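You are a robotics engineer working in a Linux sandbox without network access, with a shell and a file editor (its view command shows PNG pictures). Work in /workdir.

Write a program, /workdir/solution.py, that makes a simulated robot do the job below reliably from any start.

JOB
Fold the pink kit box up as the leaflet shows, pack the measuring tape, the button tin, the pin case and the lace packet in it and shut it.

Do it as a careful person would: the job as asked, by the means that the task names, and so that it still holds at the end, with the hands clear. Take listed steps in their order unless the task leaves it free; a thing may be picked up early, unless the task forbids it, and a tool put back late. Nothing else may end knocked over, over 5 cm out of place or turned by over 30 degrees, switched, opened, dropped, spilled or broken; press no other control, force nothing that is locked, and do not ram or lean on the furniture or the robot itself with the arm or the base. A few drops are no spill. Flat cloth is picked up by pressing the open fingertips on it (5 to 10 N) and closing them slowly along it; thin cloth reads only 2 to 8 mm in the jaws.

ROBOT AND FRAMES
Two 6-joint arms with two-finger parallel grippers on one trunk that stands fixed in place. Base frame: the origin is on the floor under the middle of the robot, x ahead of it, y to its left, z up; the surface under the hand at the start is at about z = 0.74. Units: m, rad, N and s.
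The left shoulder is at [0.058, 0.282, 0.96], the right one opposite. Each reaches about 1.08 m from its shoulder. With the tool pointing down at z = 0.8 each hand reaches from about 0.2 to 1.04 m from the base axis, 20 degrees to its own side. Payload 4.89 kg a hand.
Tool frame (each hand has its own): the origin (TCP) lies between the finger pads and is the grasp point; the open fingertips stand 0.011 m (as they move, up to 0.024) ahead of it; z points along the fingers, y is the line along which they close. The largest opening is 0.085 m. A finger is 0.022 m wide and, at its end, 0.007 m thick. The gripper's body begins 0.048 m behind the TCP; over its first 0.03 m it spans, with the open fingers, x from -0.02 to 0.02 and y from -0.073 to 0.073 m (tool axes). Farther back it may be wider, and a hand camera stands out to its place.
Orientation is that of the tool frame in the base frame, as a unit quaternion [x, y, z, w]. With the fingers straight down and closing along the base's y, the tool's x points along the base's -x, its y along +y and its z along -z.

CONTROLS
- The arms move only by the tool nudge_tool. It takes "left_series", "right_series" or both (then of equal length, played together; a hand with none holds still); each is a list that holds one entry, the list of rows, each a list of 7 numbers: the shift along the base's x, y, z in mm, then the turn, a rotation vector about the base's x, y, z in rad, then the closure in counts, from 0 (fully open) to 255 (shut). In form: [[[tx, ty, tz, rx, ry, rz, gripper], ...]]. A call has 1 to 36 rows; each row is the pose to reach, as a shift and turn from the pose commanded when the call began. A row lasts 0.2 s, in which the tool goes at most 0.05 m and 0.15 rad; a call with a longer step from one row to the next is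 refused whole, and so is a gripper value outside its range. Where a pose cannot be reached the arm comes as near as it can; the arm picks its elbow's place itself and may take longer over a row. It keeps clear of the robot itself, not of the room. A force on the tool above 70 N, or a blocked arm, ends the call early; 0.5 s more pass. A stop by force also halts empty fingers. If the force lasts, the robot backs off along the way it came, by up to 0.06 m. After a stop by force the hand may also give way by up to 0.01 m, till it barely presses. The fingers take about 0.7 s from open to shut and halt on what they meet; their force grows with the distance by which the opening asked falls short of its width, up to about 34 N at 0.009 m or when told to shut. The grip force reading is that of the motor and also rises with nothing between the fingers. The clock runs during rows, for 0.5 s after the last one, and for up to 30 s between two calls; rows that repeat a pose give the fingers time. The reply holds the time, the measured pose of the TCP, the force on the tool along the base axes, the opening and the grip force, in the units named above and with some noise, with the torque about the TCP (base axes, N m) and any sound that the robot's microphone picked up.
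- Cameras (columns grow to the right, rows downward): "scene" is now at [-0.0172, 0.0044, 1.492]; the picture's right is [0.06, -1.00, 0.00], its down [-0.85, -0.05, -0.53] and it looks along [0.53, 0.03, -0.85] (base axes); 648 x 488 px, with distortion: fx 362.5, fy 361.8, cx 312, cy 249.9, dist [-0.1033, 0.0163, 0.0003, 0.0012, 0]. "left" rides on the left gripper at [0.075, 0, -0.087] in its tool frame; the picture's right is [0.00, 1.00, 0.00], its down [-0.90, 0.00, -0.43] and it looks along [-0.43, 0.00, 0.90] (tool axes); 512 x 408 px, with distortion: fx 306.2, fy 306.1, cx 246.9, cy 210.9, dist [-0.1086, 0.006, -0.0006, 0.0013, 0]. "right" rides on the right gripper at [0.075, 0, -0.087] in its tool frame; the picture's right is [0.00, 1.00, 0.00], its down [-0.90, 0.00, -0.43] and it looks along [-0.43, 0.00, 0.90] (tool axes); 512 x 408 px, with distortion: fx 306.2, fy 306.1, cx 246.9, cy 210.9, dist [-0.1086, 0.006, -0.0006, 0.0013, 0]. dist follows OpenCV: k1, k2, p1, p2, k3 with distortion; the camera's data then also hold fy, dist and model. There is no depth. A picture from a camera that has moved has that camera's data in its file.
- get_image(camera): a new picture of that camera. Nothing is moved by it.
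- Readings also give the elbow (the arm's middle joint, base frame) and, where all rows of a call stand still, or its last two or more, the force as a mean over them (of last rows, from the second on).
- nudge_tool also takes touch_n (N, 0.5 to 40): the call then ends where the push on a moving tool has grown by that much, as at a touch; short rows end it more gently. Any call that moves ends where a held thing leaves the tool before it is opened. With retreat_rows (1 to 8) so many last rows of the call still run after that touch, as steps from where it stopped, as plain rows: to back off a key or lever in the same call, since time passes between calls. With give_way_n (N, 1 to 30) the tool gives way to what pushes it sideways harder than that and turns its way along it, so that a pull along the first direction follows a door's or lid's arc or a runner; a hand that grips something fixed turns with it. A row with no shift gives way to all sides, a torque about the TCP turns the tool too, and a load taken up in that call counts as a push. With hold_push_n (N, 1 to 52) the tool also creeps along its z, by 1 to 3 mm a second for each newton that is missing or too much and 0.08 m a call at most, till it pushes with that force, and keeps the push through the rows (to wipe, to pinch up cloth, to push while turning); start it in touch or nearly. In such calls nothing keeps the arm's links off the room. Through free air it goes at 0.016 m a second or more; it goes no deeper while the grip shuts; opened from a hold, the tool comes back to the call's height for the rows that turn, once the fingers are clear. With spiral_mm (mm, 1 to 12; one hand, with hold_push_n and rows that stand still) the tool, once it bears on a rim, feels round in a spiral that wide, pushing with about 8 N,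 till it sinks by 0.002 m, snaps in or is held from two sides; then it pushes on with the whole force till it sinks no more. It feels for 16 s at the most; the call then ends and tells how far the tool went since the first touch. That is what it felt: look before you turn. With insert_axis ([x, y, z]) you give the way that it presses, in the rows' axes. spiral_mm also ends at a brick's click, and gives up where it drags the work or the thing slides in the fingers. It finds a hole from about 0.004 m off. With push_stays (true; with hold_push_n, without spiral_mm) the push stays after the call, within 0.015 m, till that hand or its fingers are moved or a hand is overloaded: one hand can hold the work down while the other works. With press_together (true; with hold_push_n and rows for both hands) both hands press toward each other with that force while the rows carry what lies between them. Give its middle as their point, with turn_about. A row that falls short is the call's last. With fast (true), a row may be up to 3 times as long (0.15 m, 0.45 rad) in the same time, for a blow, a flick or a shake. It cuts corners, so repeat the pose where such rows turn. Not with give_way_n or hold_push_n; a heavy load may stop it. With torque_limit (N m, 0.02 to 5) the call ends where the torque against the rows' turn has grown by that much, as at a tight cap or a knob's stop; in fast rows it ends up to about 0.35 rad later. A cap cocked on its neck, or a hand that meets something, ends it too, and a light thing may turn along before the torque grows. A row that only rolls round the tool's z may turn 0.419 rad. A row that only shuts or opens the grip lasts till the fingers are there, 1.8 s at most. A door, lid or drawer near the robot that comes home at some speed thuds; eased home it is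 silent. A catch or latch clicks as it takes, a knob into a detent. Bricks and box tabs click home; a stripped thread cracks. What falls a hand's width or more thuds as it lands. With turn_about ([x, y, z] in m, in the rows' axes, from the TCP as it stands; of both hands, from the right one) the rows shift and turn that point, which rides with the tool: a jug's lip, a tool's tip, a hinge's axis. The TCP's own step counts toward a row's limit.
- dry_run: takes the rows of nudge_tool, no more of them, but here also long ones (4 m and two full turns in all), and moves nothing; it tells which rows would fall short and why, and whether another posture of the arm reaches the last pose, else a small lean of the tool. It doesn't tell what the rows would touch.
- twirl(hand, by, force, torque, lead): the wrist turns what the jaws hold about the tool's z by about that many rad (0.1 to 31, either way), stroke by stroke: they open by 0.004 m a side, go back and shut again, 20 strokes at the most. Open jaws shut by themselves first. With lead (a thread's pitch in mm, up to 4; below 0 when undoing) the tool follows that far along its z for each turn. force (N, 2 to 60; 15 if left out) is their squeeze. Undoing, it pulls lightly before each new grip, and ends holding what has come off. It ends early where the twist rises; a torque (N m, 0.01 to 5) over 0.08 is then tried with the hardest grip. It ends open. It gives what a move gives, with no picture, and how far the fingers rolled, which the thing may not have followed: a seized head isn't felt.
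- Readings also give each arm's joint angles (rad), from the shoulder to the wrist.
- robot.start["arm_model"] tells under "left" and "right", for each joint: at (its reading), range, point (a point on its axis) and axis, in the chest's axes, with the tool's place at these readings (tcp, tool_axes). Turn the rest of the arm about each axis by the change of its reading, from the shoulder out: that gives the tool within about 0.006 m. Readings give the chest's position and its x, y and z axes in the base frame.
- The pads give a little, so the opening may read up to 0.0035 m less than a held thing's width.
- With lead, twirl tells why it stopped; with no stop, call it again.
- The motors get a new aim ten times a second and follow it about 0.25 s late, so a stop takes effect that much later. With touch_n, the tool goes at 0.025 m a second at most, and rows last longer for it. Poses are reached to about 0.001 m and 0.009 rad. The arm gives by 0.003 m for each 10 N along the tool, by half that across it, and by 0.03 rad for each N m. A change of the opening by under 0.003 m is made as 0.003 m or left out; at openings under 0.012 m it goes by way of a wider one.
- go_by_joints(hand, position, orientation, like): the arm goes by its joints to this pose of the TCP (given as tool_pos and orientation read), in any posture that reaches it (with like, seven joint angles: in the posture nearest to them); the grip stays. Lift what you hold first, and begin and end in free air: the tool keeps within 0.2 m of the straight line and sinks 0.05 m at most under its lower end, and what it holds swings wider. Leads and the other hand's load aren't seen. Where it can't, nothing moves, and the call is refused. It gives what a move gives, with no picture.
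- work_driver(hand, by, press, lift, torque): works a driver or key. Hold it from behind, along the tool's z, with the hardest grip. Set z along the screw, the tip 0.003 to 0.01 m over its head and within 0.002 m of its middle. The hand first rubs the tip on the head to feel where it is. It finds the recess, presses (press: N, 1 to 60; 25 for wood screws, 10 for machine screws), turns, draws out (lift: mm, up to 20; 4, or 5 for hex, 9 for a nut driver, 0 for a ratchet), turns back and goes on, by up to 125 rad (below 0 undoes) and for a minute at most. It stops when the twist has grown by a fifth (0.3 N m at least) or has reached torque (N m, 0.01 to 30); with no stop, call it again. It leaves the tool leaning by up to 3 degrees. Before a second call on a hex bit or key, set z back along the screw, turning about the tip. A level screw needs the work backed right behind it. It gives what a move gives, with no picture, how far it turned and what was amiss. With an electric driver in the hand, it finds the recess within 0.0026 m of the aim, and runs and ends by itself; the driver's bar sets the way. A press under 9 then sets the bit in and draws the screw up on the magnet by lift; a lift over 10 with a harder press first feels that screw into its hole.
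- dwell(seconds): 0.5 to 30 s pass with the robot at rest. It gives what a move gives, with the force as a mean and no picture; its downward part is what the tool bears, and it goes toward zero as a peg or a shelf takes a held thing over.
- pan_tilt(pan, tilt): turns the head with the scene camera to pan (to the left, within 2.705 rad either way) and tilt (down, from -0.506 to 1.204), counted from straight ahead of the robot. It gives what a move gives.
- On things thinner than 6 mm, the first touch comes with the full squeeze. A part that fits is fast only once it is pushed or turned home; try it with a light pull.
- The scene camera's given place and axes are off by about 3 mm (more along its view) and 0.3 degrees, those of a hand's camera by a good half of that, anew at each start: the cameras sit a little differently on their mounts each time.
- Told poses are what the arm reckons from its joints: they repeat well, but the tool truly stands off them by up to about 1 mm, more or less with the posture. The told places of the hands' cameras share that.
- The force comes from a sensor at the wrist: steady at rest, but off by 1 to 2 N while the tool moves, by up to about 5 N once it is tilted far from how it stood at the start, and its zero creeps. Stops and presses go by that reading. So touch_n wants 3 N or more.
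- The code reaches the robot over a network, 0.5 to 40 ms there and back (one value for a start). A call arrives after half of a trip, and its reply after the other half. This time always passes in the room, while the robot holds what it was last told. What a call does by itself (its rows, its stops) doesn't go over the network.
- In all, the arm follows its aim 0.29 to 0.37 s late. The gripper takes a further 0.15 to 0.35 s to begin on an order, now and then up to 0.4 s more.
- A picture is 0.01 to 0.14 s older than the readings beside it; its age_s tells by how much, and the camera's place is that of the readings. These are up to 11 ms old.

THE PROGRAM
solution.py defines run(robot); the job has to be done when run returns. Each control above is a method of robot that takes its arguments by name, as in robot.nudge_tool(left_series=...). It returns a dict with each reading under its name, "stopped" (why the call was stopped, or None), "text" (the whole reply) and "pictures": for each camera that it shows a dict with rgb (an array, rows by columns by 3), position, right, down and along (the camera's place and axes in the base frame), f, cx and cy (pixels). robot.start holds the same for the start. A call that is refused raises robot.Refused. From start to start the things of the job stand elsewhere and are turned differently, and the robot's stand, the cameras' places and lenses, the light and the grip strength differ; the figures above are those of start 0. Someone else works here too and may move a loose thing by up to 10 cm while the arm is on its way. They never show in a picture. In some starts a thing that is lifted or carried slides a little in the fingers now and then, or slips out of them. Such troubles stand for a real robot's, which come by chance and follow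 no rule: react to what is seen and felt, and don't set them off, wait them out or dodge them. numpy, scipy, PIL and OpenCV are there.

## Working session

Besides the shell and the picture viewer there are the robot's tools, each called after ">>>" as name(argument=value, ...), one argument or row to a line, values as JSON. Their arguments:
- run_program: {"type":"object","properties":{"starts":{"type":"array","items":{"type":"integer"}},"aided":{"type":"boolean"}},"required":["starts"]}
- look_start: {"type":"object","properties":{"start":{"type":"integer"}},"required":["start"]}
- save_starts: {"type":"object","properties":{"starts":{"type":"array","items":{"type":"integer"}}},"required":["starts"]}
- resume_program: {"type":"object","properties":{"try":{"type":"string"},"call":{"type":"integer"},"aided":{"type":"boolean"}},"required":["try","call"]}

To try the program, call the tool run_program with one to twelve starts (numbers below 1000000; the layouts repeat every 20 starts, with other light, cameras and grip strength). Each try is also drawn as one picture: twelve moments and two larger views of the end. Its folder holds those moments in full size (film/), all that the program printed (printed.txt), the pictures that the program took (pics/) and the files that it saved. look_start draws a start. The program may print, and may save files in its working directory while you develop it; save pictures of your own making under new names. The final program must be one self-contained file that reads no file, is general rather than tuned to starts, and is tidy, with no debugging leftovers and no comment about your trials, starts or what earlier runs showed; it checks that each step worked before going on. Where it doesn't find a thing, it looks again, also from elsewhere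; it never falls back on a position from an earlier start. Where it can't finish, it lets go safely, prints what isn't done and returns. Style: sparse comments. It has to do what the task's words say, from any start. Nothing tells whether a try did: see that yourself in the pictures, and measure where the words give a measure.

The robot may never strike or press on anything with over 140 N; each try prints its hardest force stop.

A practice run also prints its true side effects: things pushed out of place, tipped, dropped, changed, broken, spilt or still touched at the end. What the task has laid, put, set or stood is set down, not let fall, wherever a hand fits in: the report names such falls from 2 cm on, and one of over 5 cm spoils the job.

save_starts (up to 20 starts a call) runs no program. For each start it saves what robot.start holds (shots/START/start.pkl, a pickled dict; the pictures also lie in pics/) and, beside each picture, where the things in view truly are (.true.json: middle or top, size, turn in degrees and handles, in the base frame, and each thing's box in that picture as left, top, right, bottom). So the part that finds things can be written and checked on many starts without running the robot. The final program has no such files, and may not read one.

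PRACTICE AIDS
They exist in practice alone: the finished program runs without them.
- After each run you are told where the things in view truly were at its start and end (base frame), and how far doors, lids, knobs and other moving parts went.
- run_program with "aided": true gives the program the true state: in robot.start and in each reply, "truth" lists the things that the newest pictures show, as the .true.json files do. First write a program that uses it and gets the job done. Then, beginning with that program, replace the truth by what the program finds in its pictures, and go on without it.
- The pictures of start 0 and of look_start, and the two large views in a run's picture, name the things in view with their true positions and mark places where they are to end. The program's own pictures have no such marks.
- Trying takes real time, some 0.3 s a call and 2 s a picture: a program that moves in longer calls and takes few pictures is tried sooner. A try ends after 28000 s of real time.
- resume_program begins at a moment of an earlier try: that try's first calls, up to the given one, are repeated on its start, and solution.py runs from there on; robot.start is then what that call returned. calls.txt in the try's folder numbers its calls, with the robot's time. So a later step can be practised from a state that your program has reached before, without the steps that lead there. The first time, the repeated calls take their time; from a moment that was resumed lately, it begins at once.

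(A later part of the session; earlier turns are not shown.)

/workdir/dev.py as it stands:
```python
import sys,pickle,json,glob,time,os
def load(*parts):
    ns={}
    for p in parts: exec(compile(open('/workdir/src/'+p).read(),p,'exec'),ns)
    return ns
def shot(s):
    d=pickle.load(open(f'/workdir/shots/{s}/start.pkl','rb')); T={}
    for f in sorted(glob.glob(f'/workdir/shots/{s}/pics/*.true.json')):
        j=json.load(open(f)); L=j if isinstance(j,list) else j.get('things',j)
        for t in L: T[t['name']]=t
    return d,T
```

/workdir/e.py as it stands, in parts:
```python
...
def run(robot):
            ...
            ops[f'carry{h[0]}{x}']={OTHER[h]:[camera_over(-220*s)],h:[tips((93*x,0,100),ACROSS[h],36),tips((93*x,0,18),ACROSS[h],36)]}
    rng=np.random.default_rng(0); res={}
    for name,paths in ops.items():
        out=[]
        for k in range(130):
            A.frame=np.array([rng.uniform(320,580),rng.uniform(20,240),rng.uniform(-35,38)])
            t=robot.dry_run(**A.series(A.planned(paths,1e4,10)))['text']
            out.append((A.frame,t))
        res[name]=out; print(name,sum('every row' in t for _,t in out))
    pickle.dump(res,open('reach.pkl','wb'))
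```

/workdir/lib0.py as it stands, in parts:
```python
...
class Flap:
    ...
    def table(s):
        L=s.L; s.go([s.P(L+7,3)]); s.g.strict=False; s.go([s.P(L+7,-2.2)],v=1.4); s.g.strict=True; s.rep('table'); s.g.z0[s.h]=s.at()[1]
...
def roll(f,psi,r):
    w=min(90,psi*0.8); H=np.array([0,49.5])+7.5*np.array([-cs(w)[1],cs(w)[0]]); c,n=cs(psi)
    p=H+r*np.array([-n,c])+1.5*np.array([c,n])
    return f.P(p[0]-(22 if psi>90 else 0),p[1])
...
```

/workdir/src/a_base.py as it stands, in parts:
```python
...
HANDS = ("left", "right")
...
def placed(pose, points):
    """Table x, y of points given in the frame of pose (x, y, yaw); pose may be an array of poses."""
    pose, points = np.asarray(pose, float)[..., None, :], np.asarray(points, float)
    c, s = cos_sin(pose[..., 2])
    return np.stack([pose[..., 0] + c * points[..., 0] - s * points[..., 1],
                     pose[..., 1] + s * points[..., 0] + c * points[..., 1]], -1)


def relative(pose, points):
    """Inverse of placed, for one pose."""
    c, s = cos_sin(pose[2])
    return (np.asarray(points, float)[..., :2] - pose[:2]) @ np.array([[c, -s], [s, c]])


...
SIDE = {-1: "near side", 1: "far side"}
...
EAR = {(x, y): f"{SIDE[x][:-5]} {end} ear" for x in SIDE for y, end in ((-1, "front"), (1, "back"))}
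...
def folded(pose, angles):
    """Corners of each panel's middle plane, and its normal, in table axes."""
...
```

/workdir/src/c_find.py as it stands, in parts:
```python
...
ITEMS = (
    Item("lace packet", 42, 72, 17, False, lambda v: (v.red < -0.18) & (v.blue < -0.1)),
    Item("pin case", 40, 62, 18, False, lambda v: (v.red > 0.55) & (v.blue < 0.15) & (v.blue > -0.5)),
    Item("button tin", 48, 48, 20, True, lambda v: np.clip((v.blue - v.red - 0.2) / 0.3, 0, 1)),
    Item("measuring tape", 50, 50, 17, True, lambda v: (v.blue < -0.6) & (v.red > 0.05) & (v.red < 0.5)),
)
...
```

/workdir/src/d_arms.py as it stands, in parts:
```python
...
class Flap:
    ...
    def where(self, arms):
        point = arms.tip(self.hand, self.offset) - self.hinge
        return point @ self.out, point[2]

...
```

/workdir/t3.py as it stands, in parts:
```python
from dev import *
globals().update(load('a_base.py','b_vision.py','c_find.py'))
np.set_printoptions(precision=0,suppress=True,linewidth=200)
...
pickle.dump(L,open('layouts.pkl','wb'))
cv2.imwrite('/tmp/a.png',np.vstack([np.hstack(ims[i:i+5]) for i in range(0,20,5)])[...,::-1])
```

```bash
cd /workdir && cat > t4.py <<'E'
from dev import *
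globals().update(load('a_base.py'))
import collections
res=pickle.load(open('runs/046_start3/reach.pkl','rb'))
np.set_printoptions(precision=0,suppress=True,linewidth=200)
for name,out in res.items():
    c=collections.Counter()
    for f,t in out:
        if 'every row' not in t: c[re.sub(r'\d+\.\d+','#',t)[:130]]+=1
    for k,v in c.most_common(2): print(name,v,repr(k))
# find best separating disc for each op
for name,out in res.items():
    F=np.array([f for f,t in out]); ok=np.array(['every row' in t for f,t in out])
    if ok.all(): continue
    best=[]
    for px in range(-240,100,10):
        for py in range(-200,520,10):
            P=placed(F,[(px,py)])[:,0]
            for kind,d in (('D',np.linalg.norm(P-[60,420],axis=1)),('x',P[:,0])):
                th=d[~ok].max(); best.append(((d[ok]<=th).sum(),kind,px,py,round(th),round(d[ok].min())))
    best.sort(); print(name,(~ok).sum(),best[:4])
E
python t4.py
```

```text
sidel-1 10 "left hand would fall short: row 4 (row 4: the arm would meet the robot's body; short by # m and # rad; another posture of the arm "
sidel-1 8 "left hand would fall short: row 4, 5 (row 4: the arm would meet the robot's body; short by # m and # rad; another posture of the a"
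sider-1 7 "left hand would fall short: row 1, 2, 3, 4, 5, 6 (row 1: the arm would meet the robot's body; short by # m and # rad; another post"
sider-1 5 'right hand would fall short: row 3, 4 (row 3: the arm would meet the other arm; short by # m and # rad; another posture of the arm'
sider1 5 "left hand would fall short: row 1, 2, 3, 4, 5, 6 (row 1: the arm would meet the robot's body; short by # m and # rad; no clear pos"
sider1 3 "left hand would fall short: row 2, 3, 4, 5, 6 (row 2: the arm would meet the robot's body; short by # m and # rad; no clear postur"
bears 10 "left hand would fall short: row 8 (row 8: the arm would meet the robot's body; short by # m and # rad; another posture of the arm "
bears 10 "left hand would fall short: row 8, 9, 10 (row 8: the arm would meet the robot's body; short by # m and # rad; another posture of t"
fears 7 "right hand would fall short: row 8 (row 8: the arm would meet the robot's body; short by # m and # rad; another posture of the arm"
fears 5 "left hand would fall short: row 2, 3, 4, 5, 6, 7, 8, 9, 10, 11, 12 (row 2: the arm would meet the robot's body; short by # m and #"
front 3 "left hand would fall short: row 1, 2, 3, 4, 5, 6, 7, 8 (row 1: the arm would meet the robot's body; short by # m and # rad; anothe"
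front 1 "left hand would fall short: row 1, 2, 3, 4, 5, 6, 7, 8 (row 1: the arm would meet the robot's body; short by # m and # rad; no cle"
wing-1 25 "left hand would fall short: row 3, 4, 5, 6 (row 3: the arm would meet the robot's body; short by # m and # rad; another posture of"
wing-1 18 "left hand would fall short: row 3, 4, 5, 6 (row 3: the arm would meet the robot's body; short by # m and # rad; no clear posture r"
wing1 3 "left hand would fall short: row 4, 5, 6 (row 4: the arm would meet the robot's body; short by # m and # rad; another posture of th"
wing1 2 "left hand would fall short: row 6 (row 6: the arm would meet the robot's body; short by # m and # rad; no clear posture reaches th"
flap 7 "left hand would fall short: row 3, 4, 5, 6 (row 3: the arm would meet the robot's body; short by # m and # rad; no clear posture r"
flap 6 "left hand would fall short: row 3, 4, 5, 6 (row 3: the arm would meet the robot's body; short by # m and # rad; another posture of"
raise 14 "left hand would fall short: row 3, 4, 5 (row 3: the arm would meet the robot's body; short by # m and # rad; no clear posture reac"
raise 8 "left hand would fall short: row 3, 4, 5 (row 3: the arm would meet the robot's body; short by # m and # rad; another posture of th"
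shut 9 "left hand would fall short: row 2, 3, 4, 5, 6, 7, 8, 9, 10 (row 2: the arm would meet the robot's body; short by # m and # rad; no"
shut 6 "left hand would fall short: row 2, 3, 4 (row 2: the arm would meet the robot's body; short by # m and # rad; another posture of th"
sidel-1 27 [(np.int64(16), 'D', 80, -20, 511, 453), (np.int64(16), 'D', 80, -10, 505, 446), (np.int64(16), 'D', 90, -30, 524, 467), (np.int64(16), 'D', 90, -20, 517, 460)]
sider-1 29 [(np.int64(12), 'D', 30, -10, 474, 414), (np.int64(12), 'D', 40, -20, 488, 428), (np.int64(13), 'D', -50, 90, 364, 290), (np.int64(13), 'D', 0, 30, 428, 365)]
sider1 13 [(np.int64(19), 'D', -200, 400, 137, 14), (np.int64(20), 'D', -200, 390, 139, 20), (np.int64(21), 'D', -210, 380, 138, 7), (np.int64(21), 'D', -210, 390, 140, 12)]
bears 35 [(np.int64(3), 'D', 50, 10, 458, 446), (np.int64(3), 'D', 60, -20, 489, 459), (np.int64(3), 'D', 60, -10, 479, 457), (np.int64(3), 'D', 60, 0, 471, 456)]
fears 18 [(np.int64(10), 'x', 70, 30, 422, 365), (np.int64(10), 'x', 80, 30, 432, 373), (np.int64(11), 'x', 50, 30, 405, 348), (np.int64(11), 'x', 60, 30, 414, 357)]
front 7 [(np.int64(2), 'D', 30, 70, 367, 345), (np.int64(2), 'D', 40, 60, 379, 357), (np.int64(2), 'D', 40, 70, 374, 355), (np.int64(2), 'D', 50, 50, 392, 369)]
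wing-1 72 [(np.int64(2), 'D', -100, 220, 315, 305), (np.int64(2), 'D', -90, 210, 324, 318), (np.int64(2), 'D', -90, 220, 325, 308), (np.int64(2), 'D', -80, 200, 335, 331)]
wing1 9 [(np.int64(0), 'D', -30, 320, 146, 149), (np.int64(0), 'D', -30, 330, 137, 140), (np.int64(0), 'D', -30, 340, 127, 130), (np.int64(0), 'D', -30, 350, 117, 121)]
flap 29 [(np.int64(0), 'D', -60, 370, 209, 210), (np.int64(0), 'D', -50, 360, 223, 224), (np.int64(0), 'D', -50, 370, 218, 219), (np.int64(0), 'D', -40, 350, 237, 238)]
raise 33 [(np.int64(0), 'D', -110, 440, 166, 166), (np.int64(0), 'D', -100, 440, 175, 176), (np.int64(0), 'D', -90, 440, 184, 186), (np.int64(0), 'D', -90, 450, 187, 187)]
shut 37 [(np.int64(2), 'D', -10, 380, 282, 251), (np.int64(2), 'D', 0, 380, 291, 261), (np.int64(2), 'D', 10, 380, 300, 271), (np.int64(2), 'D', 20, 370, 310, 282)]
```

```bash
cd /workdir && cat > t5.py <<'E'
from dev import *
globals().update(load('a_base.py'))
res=pickle.load(open('runs/046_start3/reach.pkl','rb'))
key={'sidel-1':(-157,28),'sider-1':(-157,-28),'sider1':(0,45),'bears':(-124,110),'fears':(-124,-110),'front':(0,15),'wing-1':(-146,230),'wing1':(0,230),'flap':(0,341),'raise':(0,360),'shut':(0,360)}
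ims=[]
for name,p in key.items():
    im=np.full((480,400,3),255,np.uint8)
    S=0.62
    def px(P): return (int((620-P[1])*S*0.75),int((650-P[0])*S*1.2)) if 0 else (int((640-P[1])*0.48),int((680-P[0])*0.7))
    for x in range(100,700,100): cv2.line(im,px((x,640)),px((x,-200)),(220,220,220)); cv2.putText(im,str(x),px((x,630)),0,.35,(0,0,0))
    for y in range(-100,700,100): cv2.line(im,px((680,y)),px((50,y)),(220,220,220)); cv2.putText(im,str(y),px((40,y)),0,.35,(0,0,0))
    cv2.polylines(im,[np.array([px((60+285*np.cos(a),420+285*np.sin(a))) for a in np.linspace(-1.6,1.6,30)])],False,(0,180,0))
    for f,t in res[name]:
        P=placed(f,[p])[0]; c=(170,170,170) if 'every row' in t else (255,0,0) if 'other arm' in t else (0,0,255) if t.startswith('left') else (255,0,255)
        cv2.circle(im,px(P),2 if 'every row' in t else 3,c,-1); cv2.line(im,px(P),px(placed(f,[(p[0]+20,p[1])])[0]),c)
    cv2.putText(im,name,(150,15),0,.6,(0,0,0)); ims.append(im)
ims.append(im*0)
cv2.imwrite('/tmp/a.png',np.vstack([np.hstack(ims[i:i+4]) for i in (0,4,8)]))
E
python t5.py
```

```text
(no output)
```

View /tmp/a.png

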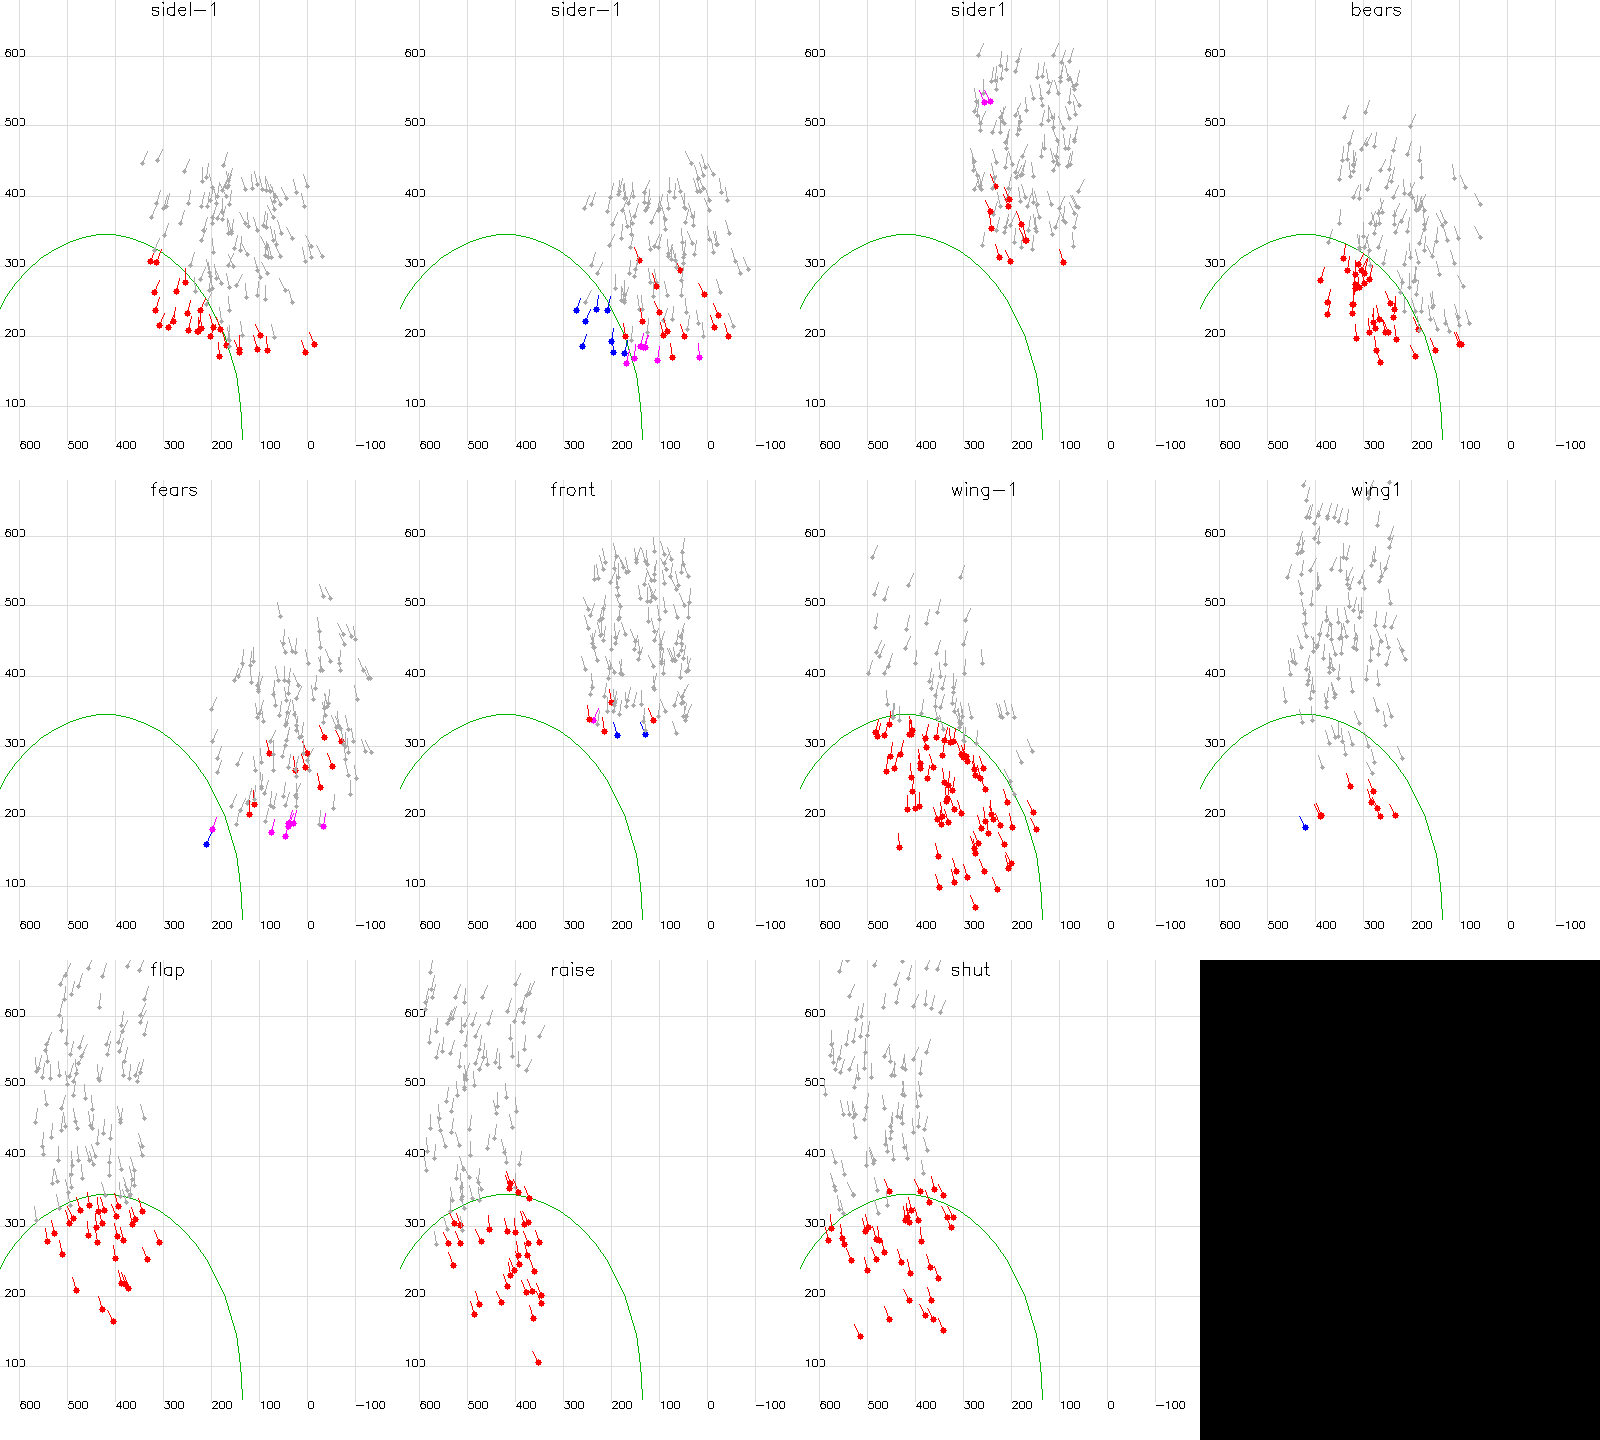

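```bash
cd /workdir/src && cat > e_plan.py <<'E'
# ---------------------------------------------------------------- finding room

# What a step asks of the box's place, as points of the box frame: (point, distance) to keep from the
# left arm's foot, points that a hand must reach before the trunk, points to be free, points on the table.
Need = namedtuple("Need", "aloof ahead free borne")
LEFT_FOOT = np.array([60.0, 420.0])


def side_need(hand, x):
    y = 28 if hand == "left" else -28
    aloof = [((157 * x, y), 285)] if hand == "left" else [((157 * x, y), 265), ((0, 195), 298)]
    return Need(aloof, [(157 * x, y)], [(169 * x, y - 30), (169 * x, y + 30)], [(100 * x, y)])


def wing_need(x):
    return Need([((146 * x, 230), 285), ((30 * x, 230), 285)], [(146 * x, 230)],
                [(157 * x, 200), (157 * x, 260)], [(100 * x, 200), (100 * x, 260)])


NEEDS = {
    "near side": side_need("left", -1),
    "far side": side_need("left", 1),
    "back ears": Need([((-124, 110), 285), ((-95, 130), 280)], [(-124, 110)], [(140, 110)], [(-91, 80)]),
    "front": Need([((0, 165), 298)], [(-124, -110), (-130, 15)],
                  [(-30, -211), (30, -211), (140, -110), (-140, -110)], [(-91, -81), (0, -182)]),
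    "near wing": wing_need(-1),
    "far wing": wing_need(1),
    "flap": Need([((0, 341), 285)], [(0, 341)], [(-30, 352), (30, 352)], [(-60, 300)]),
    "lid": Need([((0, 380), 305), ((0, 250), 290)], [(-130, 0)], [(30, 352)], [(-91, -81), (-91, 81)]),
}


def distance_to(pose, size, points):
    beyond = abs(relative(pose, points)) - np.array(size) / 2
    return np.linalg.norm(np.maximum(beyond, 0), axis=-1) + np.minimum(beyond.max(-1), 0)


class Room:
    """What stands around the box, and where the box can lie for a step."""

    def __init__(self, leaflet, tray, edge):
        self.leaflet, self.tray, self.edge, self.items = leaflet, tray, edge, {}

    def clearance(self, points):
        easel = np.array([*placed(self.leaflet, [(100, 0)])[0], self.leaflet[2]])
        gaps = [distance_to(easel, (200, 430), points), distance_to(self.tray, (320, 130), points)]
        gaps += [distance_to(self.items[item.name], (item.width, item.length), points)
                 for item in ITEMS if item.name in self.items]
        return np.min(gaps, axis=(0, -1))

    def margin(self, poses, need):
        points, distances = zip(*need.aloof)
        return np.min([(np.linalg.norm(placed(poses, points) - LEFT_FOOT, axis=-1) - distances).min(-1),
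                       placed(poses, need.ahead)[..., 0].min(-1) - 215,
                       self.clearance(placed(poses, need.free)) - 7,
                       relative(self.edge, placed(poses, need.borne))[..., 0].min(-1) - 5,
                       540 - placed(poses, [(0, 352)])[..., 0, 1]], axis=0)

    def place_for(self, pose, angles, needs):
        """The way (a list of poses) to a place that suits the first need and as many as can be of the next."""
        corners = np.vstack([corners for corners, _ in folded(np.zeros(3), angles).values()])[:, :2]
        hull = corners[ConvexHull(corners).vertices]
        rim = np.vstack([np.linspace(a, b, int(np.linalg.norm(b - a) / 12) + 2)
                         for a, b in zip(hull, np.roll(hull, 1, 0))])
        grid = np.stack(np.meshgrid(np.arange(330, 600, 6.0), np.arange(-20, 240, 6.0), np.arange(-30, 31, 3.0)), -1)
        grid = grid.reshape(-1, 3)
        grid = grid[self.margin(grid, needs[0]) > 1]
        gaps = self.clearance(placed(grid, rim))
        grid, gaps = grid[gaps > 10], gaps[gaps > 10]
        margins = np.minimum.accumulate([self.margin(grid, need) for need in needs])
        score = (np.where(margins > 1, 20 + np.minimum(margins, 15), 0).sum(0) + np.minimum(gaps, 30) / 2
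                 - np.linalg.norm(grid[:, :2] - pose[:2], axis=1) / 25 - abs(grid[:, 2]) / 5)
        least = min(8, self.clearance(placed(pose, rim)) - 1)
        for goal in grid[np.argsort(-score)[:400]]:
            for via in ((pose + goal) / 2, [goal[0], *pose[1:]], [*goal[:2], pose[2]], [pose[0], *goal[1:]]):
                way = np.vstack([np.linspace(pose, via, 6)[1:], np.linspace(via, goal, 6)[1:]])
                if self.clearance(placed(way, rim)).min() >= least:
                    return way
        return None


E
cd /workdir && cat > t6.py <<'E'
from dev import *
globals().update(load('a_base.py','b_vision.py','c_find.py','d_arms.py','e_plan.py'))
np.set_printoptions(precision=0,suppress=True,linewidth=200)
res=pickle.load(open('runs/046_start3/reach.pkl','rb'))
free=Room(np.array([2000.,0,0]),np.array([0,-2000.,0]),np.array([-500.,0,0]))
M={'sidel-1':side_need('left',-1),'sidel1':side_need('left',1),'sider-1':side_need('right',-1),'sider1':side_need('right',1),'bears':NEEDS['back ears'],'fears':NEEDS['front'],'front':NEEDS['front'],'wing-1':NEEDS['near wing'],'wing1':NEEDS['far wing'],'flap':NEEDS['flap'],'raise':NEEDS['lid'],'shut':NEEDS['lid']}
for k,n in M.items():
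    F=np.array([f for f,t in res[k]]); ok=np.array(['every row' in t for f,t in res[k]]); m=free.margin(F,n)
    print(k,'worst bad margin',m[~ok].max().round() if (~ok).any() else None,[(F[i],m[i].round(),res[k][i][1][:90]) for i in np.where(~ok&(m>0))[0]])
L=pickle.load(open('layouts.pkl','rb'))
for s,l in enumerate(L):
    t=time.time()
    room=Room(l['leaf'],l['tray'],l['edge']); pose=l['box'].copy()
    opts={(h[0],x):round(float(room.margin(pose,side_need(h,x)))) for h in HANDS for x in (-1,1)}
    first=max(opts,key=lambda k:min(opts[k],10)+(k[0]=='l')*4-k[1])
    todo=[SIDE[-first[1]],'back ears','front','near wing','far wing','flap','lid']
    ang={SIDE[first[1]]:87}; out=[]
    while todo:
        if room.margin(pose,NEEDS[todo[0]])<0 and todo[0]=='near wing' and len(todo)==4 and room.margin(pose,NEEDS['far wing'])>=0: todo[:2]=todo[1::-1]
        if room.margin(pose,NEEDS[todo[0]])<0:
            way=room.place_for(pose,ang,[NEEDS[k] for k in todo])
            if way is None: out.append('FAIL '+todo[0]); break
            pose=way[-1]; out.append(f"{pose}")
        k=todo.pop(0); out.append(''.join(w[0] for w in k.split())+':%.0f'%room.margin(pose,NEEDS[k]))
        if k=='back ears': ang.update({EAR[x,1]:85 for x in SIDE})
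        elif k=='front': ang.update({EAR[x,-1]:85 for x in SIDE}); ang.update({'front wall':90,'wall top':90,'inner wall':90})
        else: ang[k]=90
    print(s,list(opts.values()),first,*out,'%.1f'%(time.time()-t))
E
python t6.py
```

```text
sidel-1 worst bad margin -6.0 []
sidel1 worst bad margin None []
sider-1 worst bad margin 6.0 [(array([396., 194., -15.]), np.float64(6.0), 'right hand would fall short: row 3, 4 (row 3: the arm would meet the other arm; short by 0')]
sider1 worst bad margin 48.0 [(array([561., 206.,  36.]), np.float64(48.0), 'right hand would fall short: row 1, 2, 3, 4 (row 1: joint 3 at its end (1 is at the should'), (array([555., 217.,  29.]), np.float64(14.0), 'right hand would fall short: row 1, 2, 3, 4 (row 1: joint 3 at its end (1 is at the should')]
bears worst bad margin -19.0 []
fears worst bad margin -16.0 []
front worst bad margin -21.0 []
wing-1 worst bad margin -10.0 []
wing1 worst bad margin -49.0 []
flap worst bad margin -13.0 []
raise worst bad margin -14.0 []
shut worst bad margin -17.0 []
0 [-23, -23, -23, -23] ('l', -1) [510. 172.   0.] fs:16 be:16 f:16 nw:16 fw:16 f:16 l:16 0.7
1 [20, 33, -11, -11] ('l', -1) fs:33 [432. 148.  18.] be:16 f:15 fw:24 [486.  40.   9.] nw:17 f:83 l:62 0.6
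2 [48, 29, 49, 19] ('l', -1) fs:29 be:14 f:32 fw:60 [486. 112.  -3.] nw:16 f:76 l:76 0.4
3 [51, 51, 51, 51] ('l', -1) fs:51 be:43 f:44 nw:3 fw:51 f:51 l:51 0.0
4 [66, -32, 66, -33] ('l', -1) [402. 100.   0.] fs:21 be:18 f:28 fw:39 [468.  40.   0.] nw:17 f:115 l:103 0.7
5 [13, -10, 32, -14] ('l', -1) [378. 166.   0.] fs:20 [426. 160.  -6.] be:3 f:6 [354. 226. -30.] nw:8 [366. 172.   0.] fw:16 f:16 l:16 1.1
6 [129, 40, 135, 8] ('l', -1) fs:40 be:120 f:2 nw:29 fw:147 f:61 l:25 0.0
7 [31, 2, 31, 10] ('l', -1) fs:2 be:24 f:31 nw:31 [468. 172.   0.] fw:16 f:16 l:16 0.4
8 [-44, 105, -36, -19] ('l', 1) [450. 100. -12.] ns:70 be:41 f:16 nw:17 fw:31 f:96 l:96 0.8
9 [84, 19, 96, -1] ('l', -1) fs:19 be:81 f:3 fw:101 [486.  82.   0.] nw:15 f:106 l:101 0.4
10 [-39, -39, -39, -39] ('l', -1) [396. 112. -24.] fs:66 be:25 f:23 nw:14 [396. 112.   0.] fw:71 f:53 l:39 0.7
11 [78, 62, 24, 24] ('l', -1) fs:62 be:52 f:32 fw:33 [504. 154.   0.] nw:15 f:34 l:34 0.4
12 [50, 83, 14, 14] ('l', -1) fs:83 be:45 f:38 fw:21 [486.  82.   0.] nw:15 f:106 l:106 0.4
13 [-32, -7, 6, 6] ('r', -1) [390. 124.  21.] fs:17 be:5 f:4 [444.  10.  12.] nw:4 fw:5 f:37 l:2 0.6
14 [48, 24, 48, 37] ('l', -1) fs:24 be:40 f:48 nw:48 [522. 148.   0.] fw:40 f:40 l:40 0.6
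15 [98, 49, 73, 75] ('l', -1) fs:49 be:51 f:6 nw:132 [516.  94.   0.] fw:64 f:94 l:83 0.6
16 [97, 85, 53, 54] ('l', -1) fs:85 be:122 f:20 nw:10 fw:126 f:19 [570. 106.   0.] l:82 0.3
17 [-8, 50, 21, 50] ('l', 1) [510. 160.   0.] ns:28 be:28 f:18 nw:20 fw:28 f:28 l:28 0.7
18 [83, 47, 86, 62] ('l', -1) fs:47 be:61 f:70 fw:75 [492.  94.   0.] nw:17 f:94 l:94 0.4
19 [18, 18, -16, -16] ('l', -1) fs:18 [432. 172. -15.] be:16 f:28 nw:6 fw:7 f:28 l:28 0.3
```

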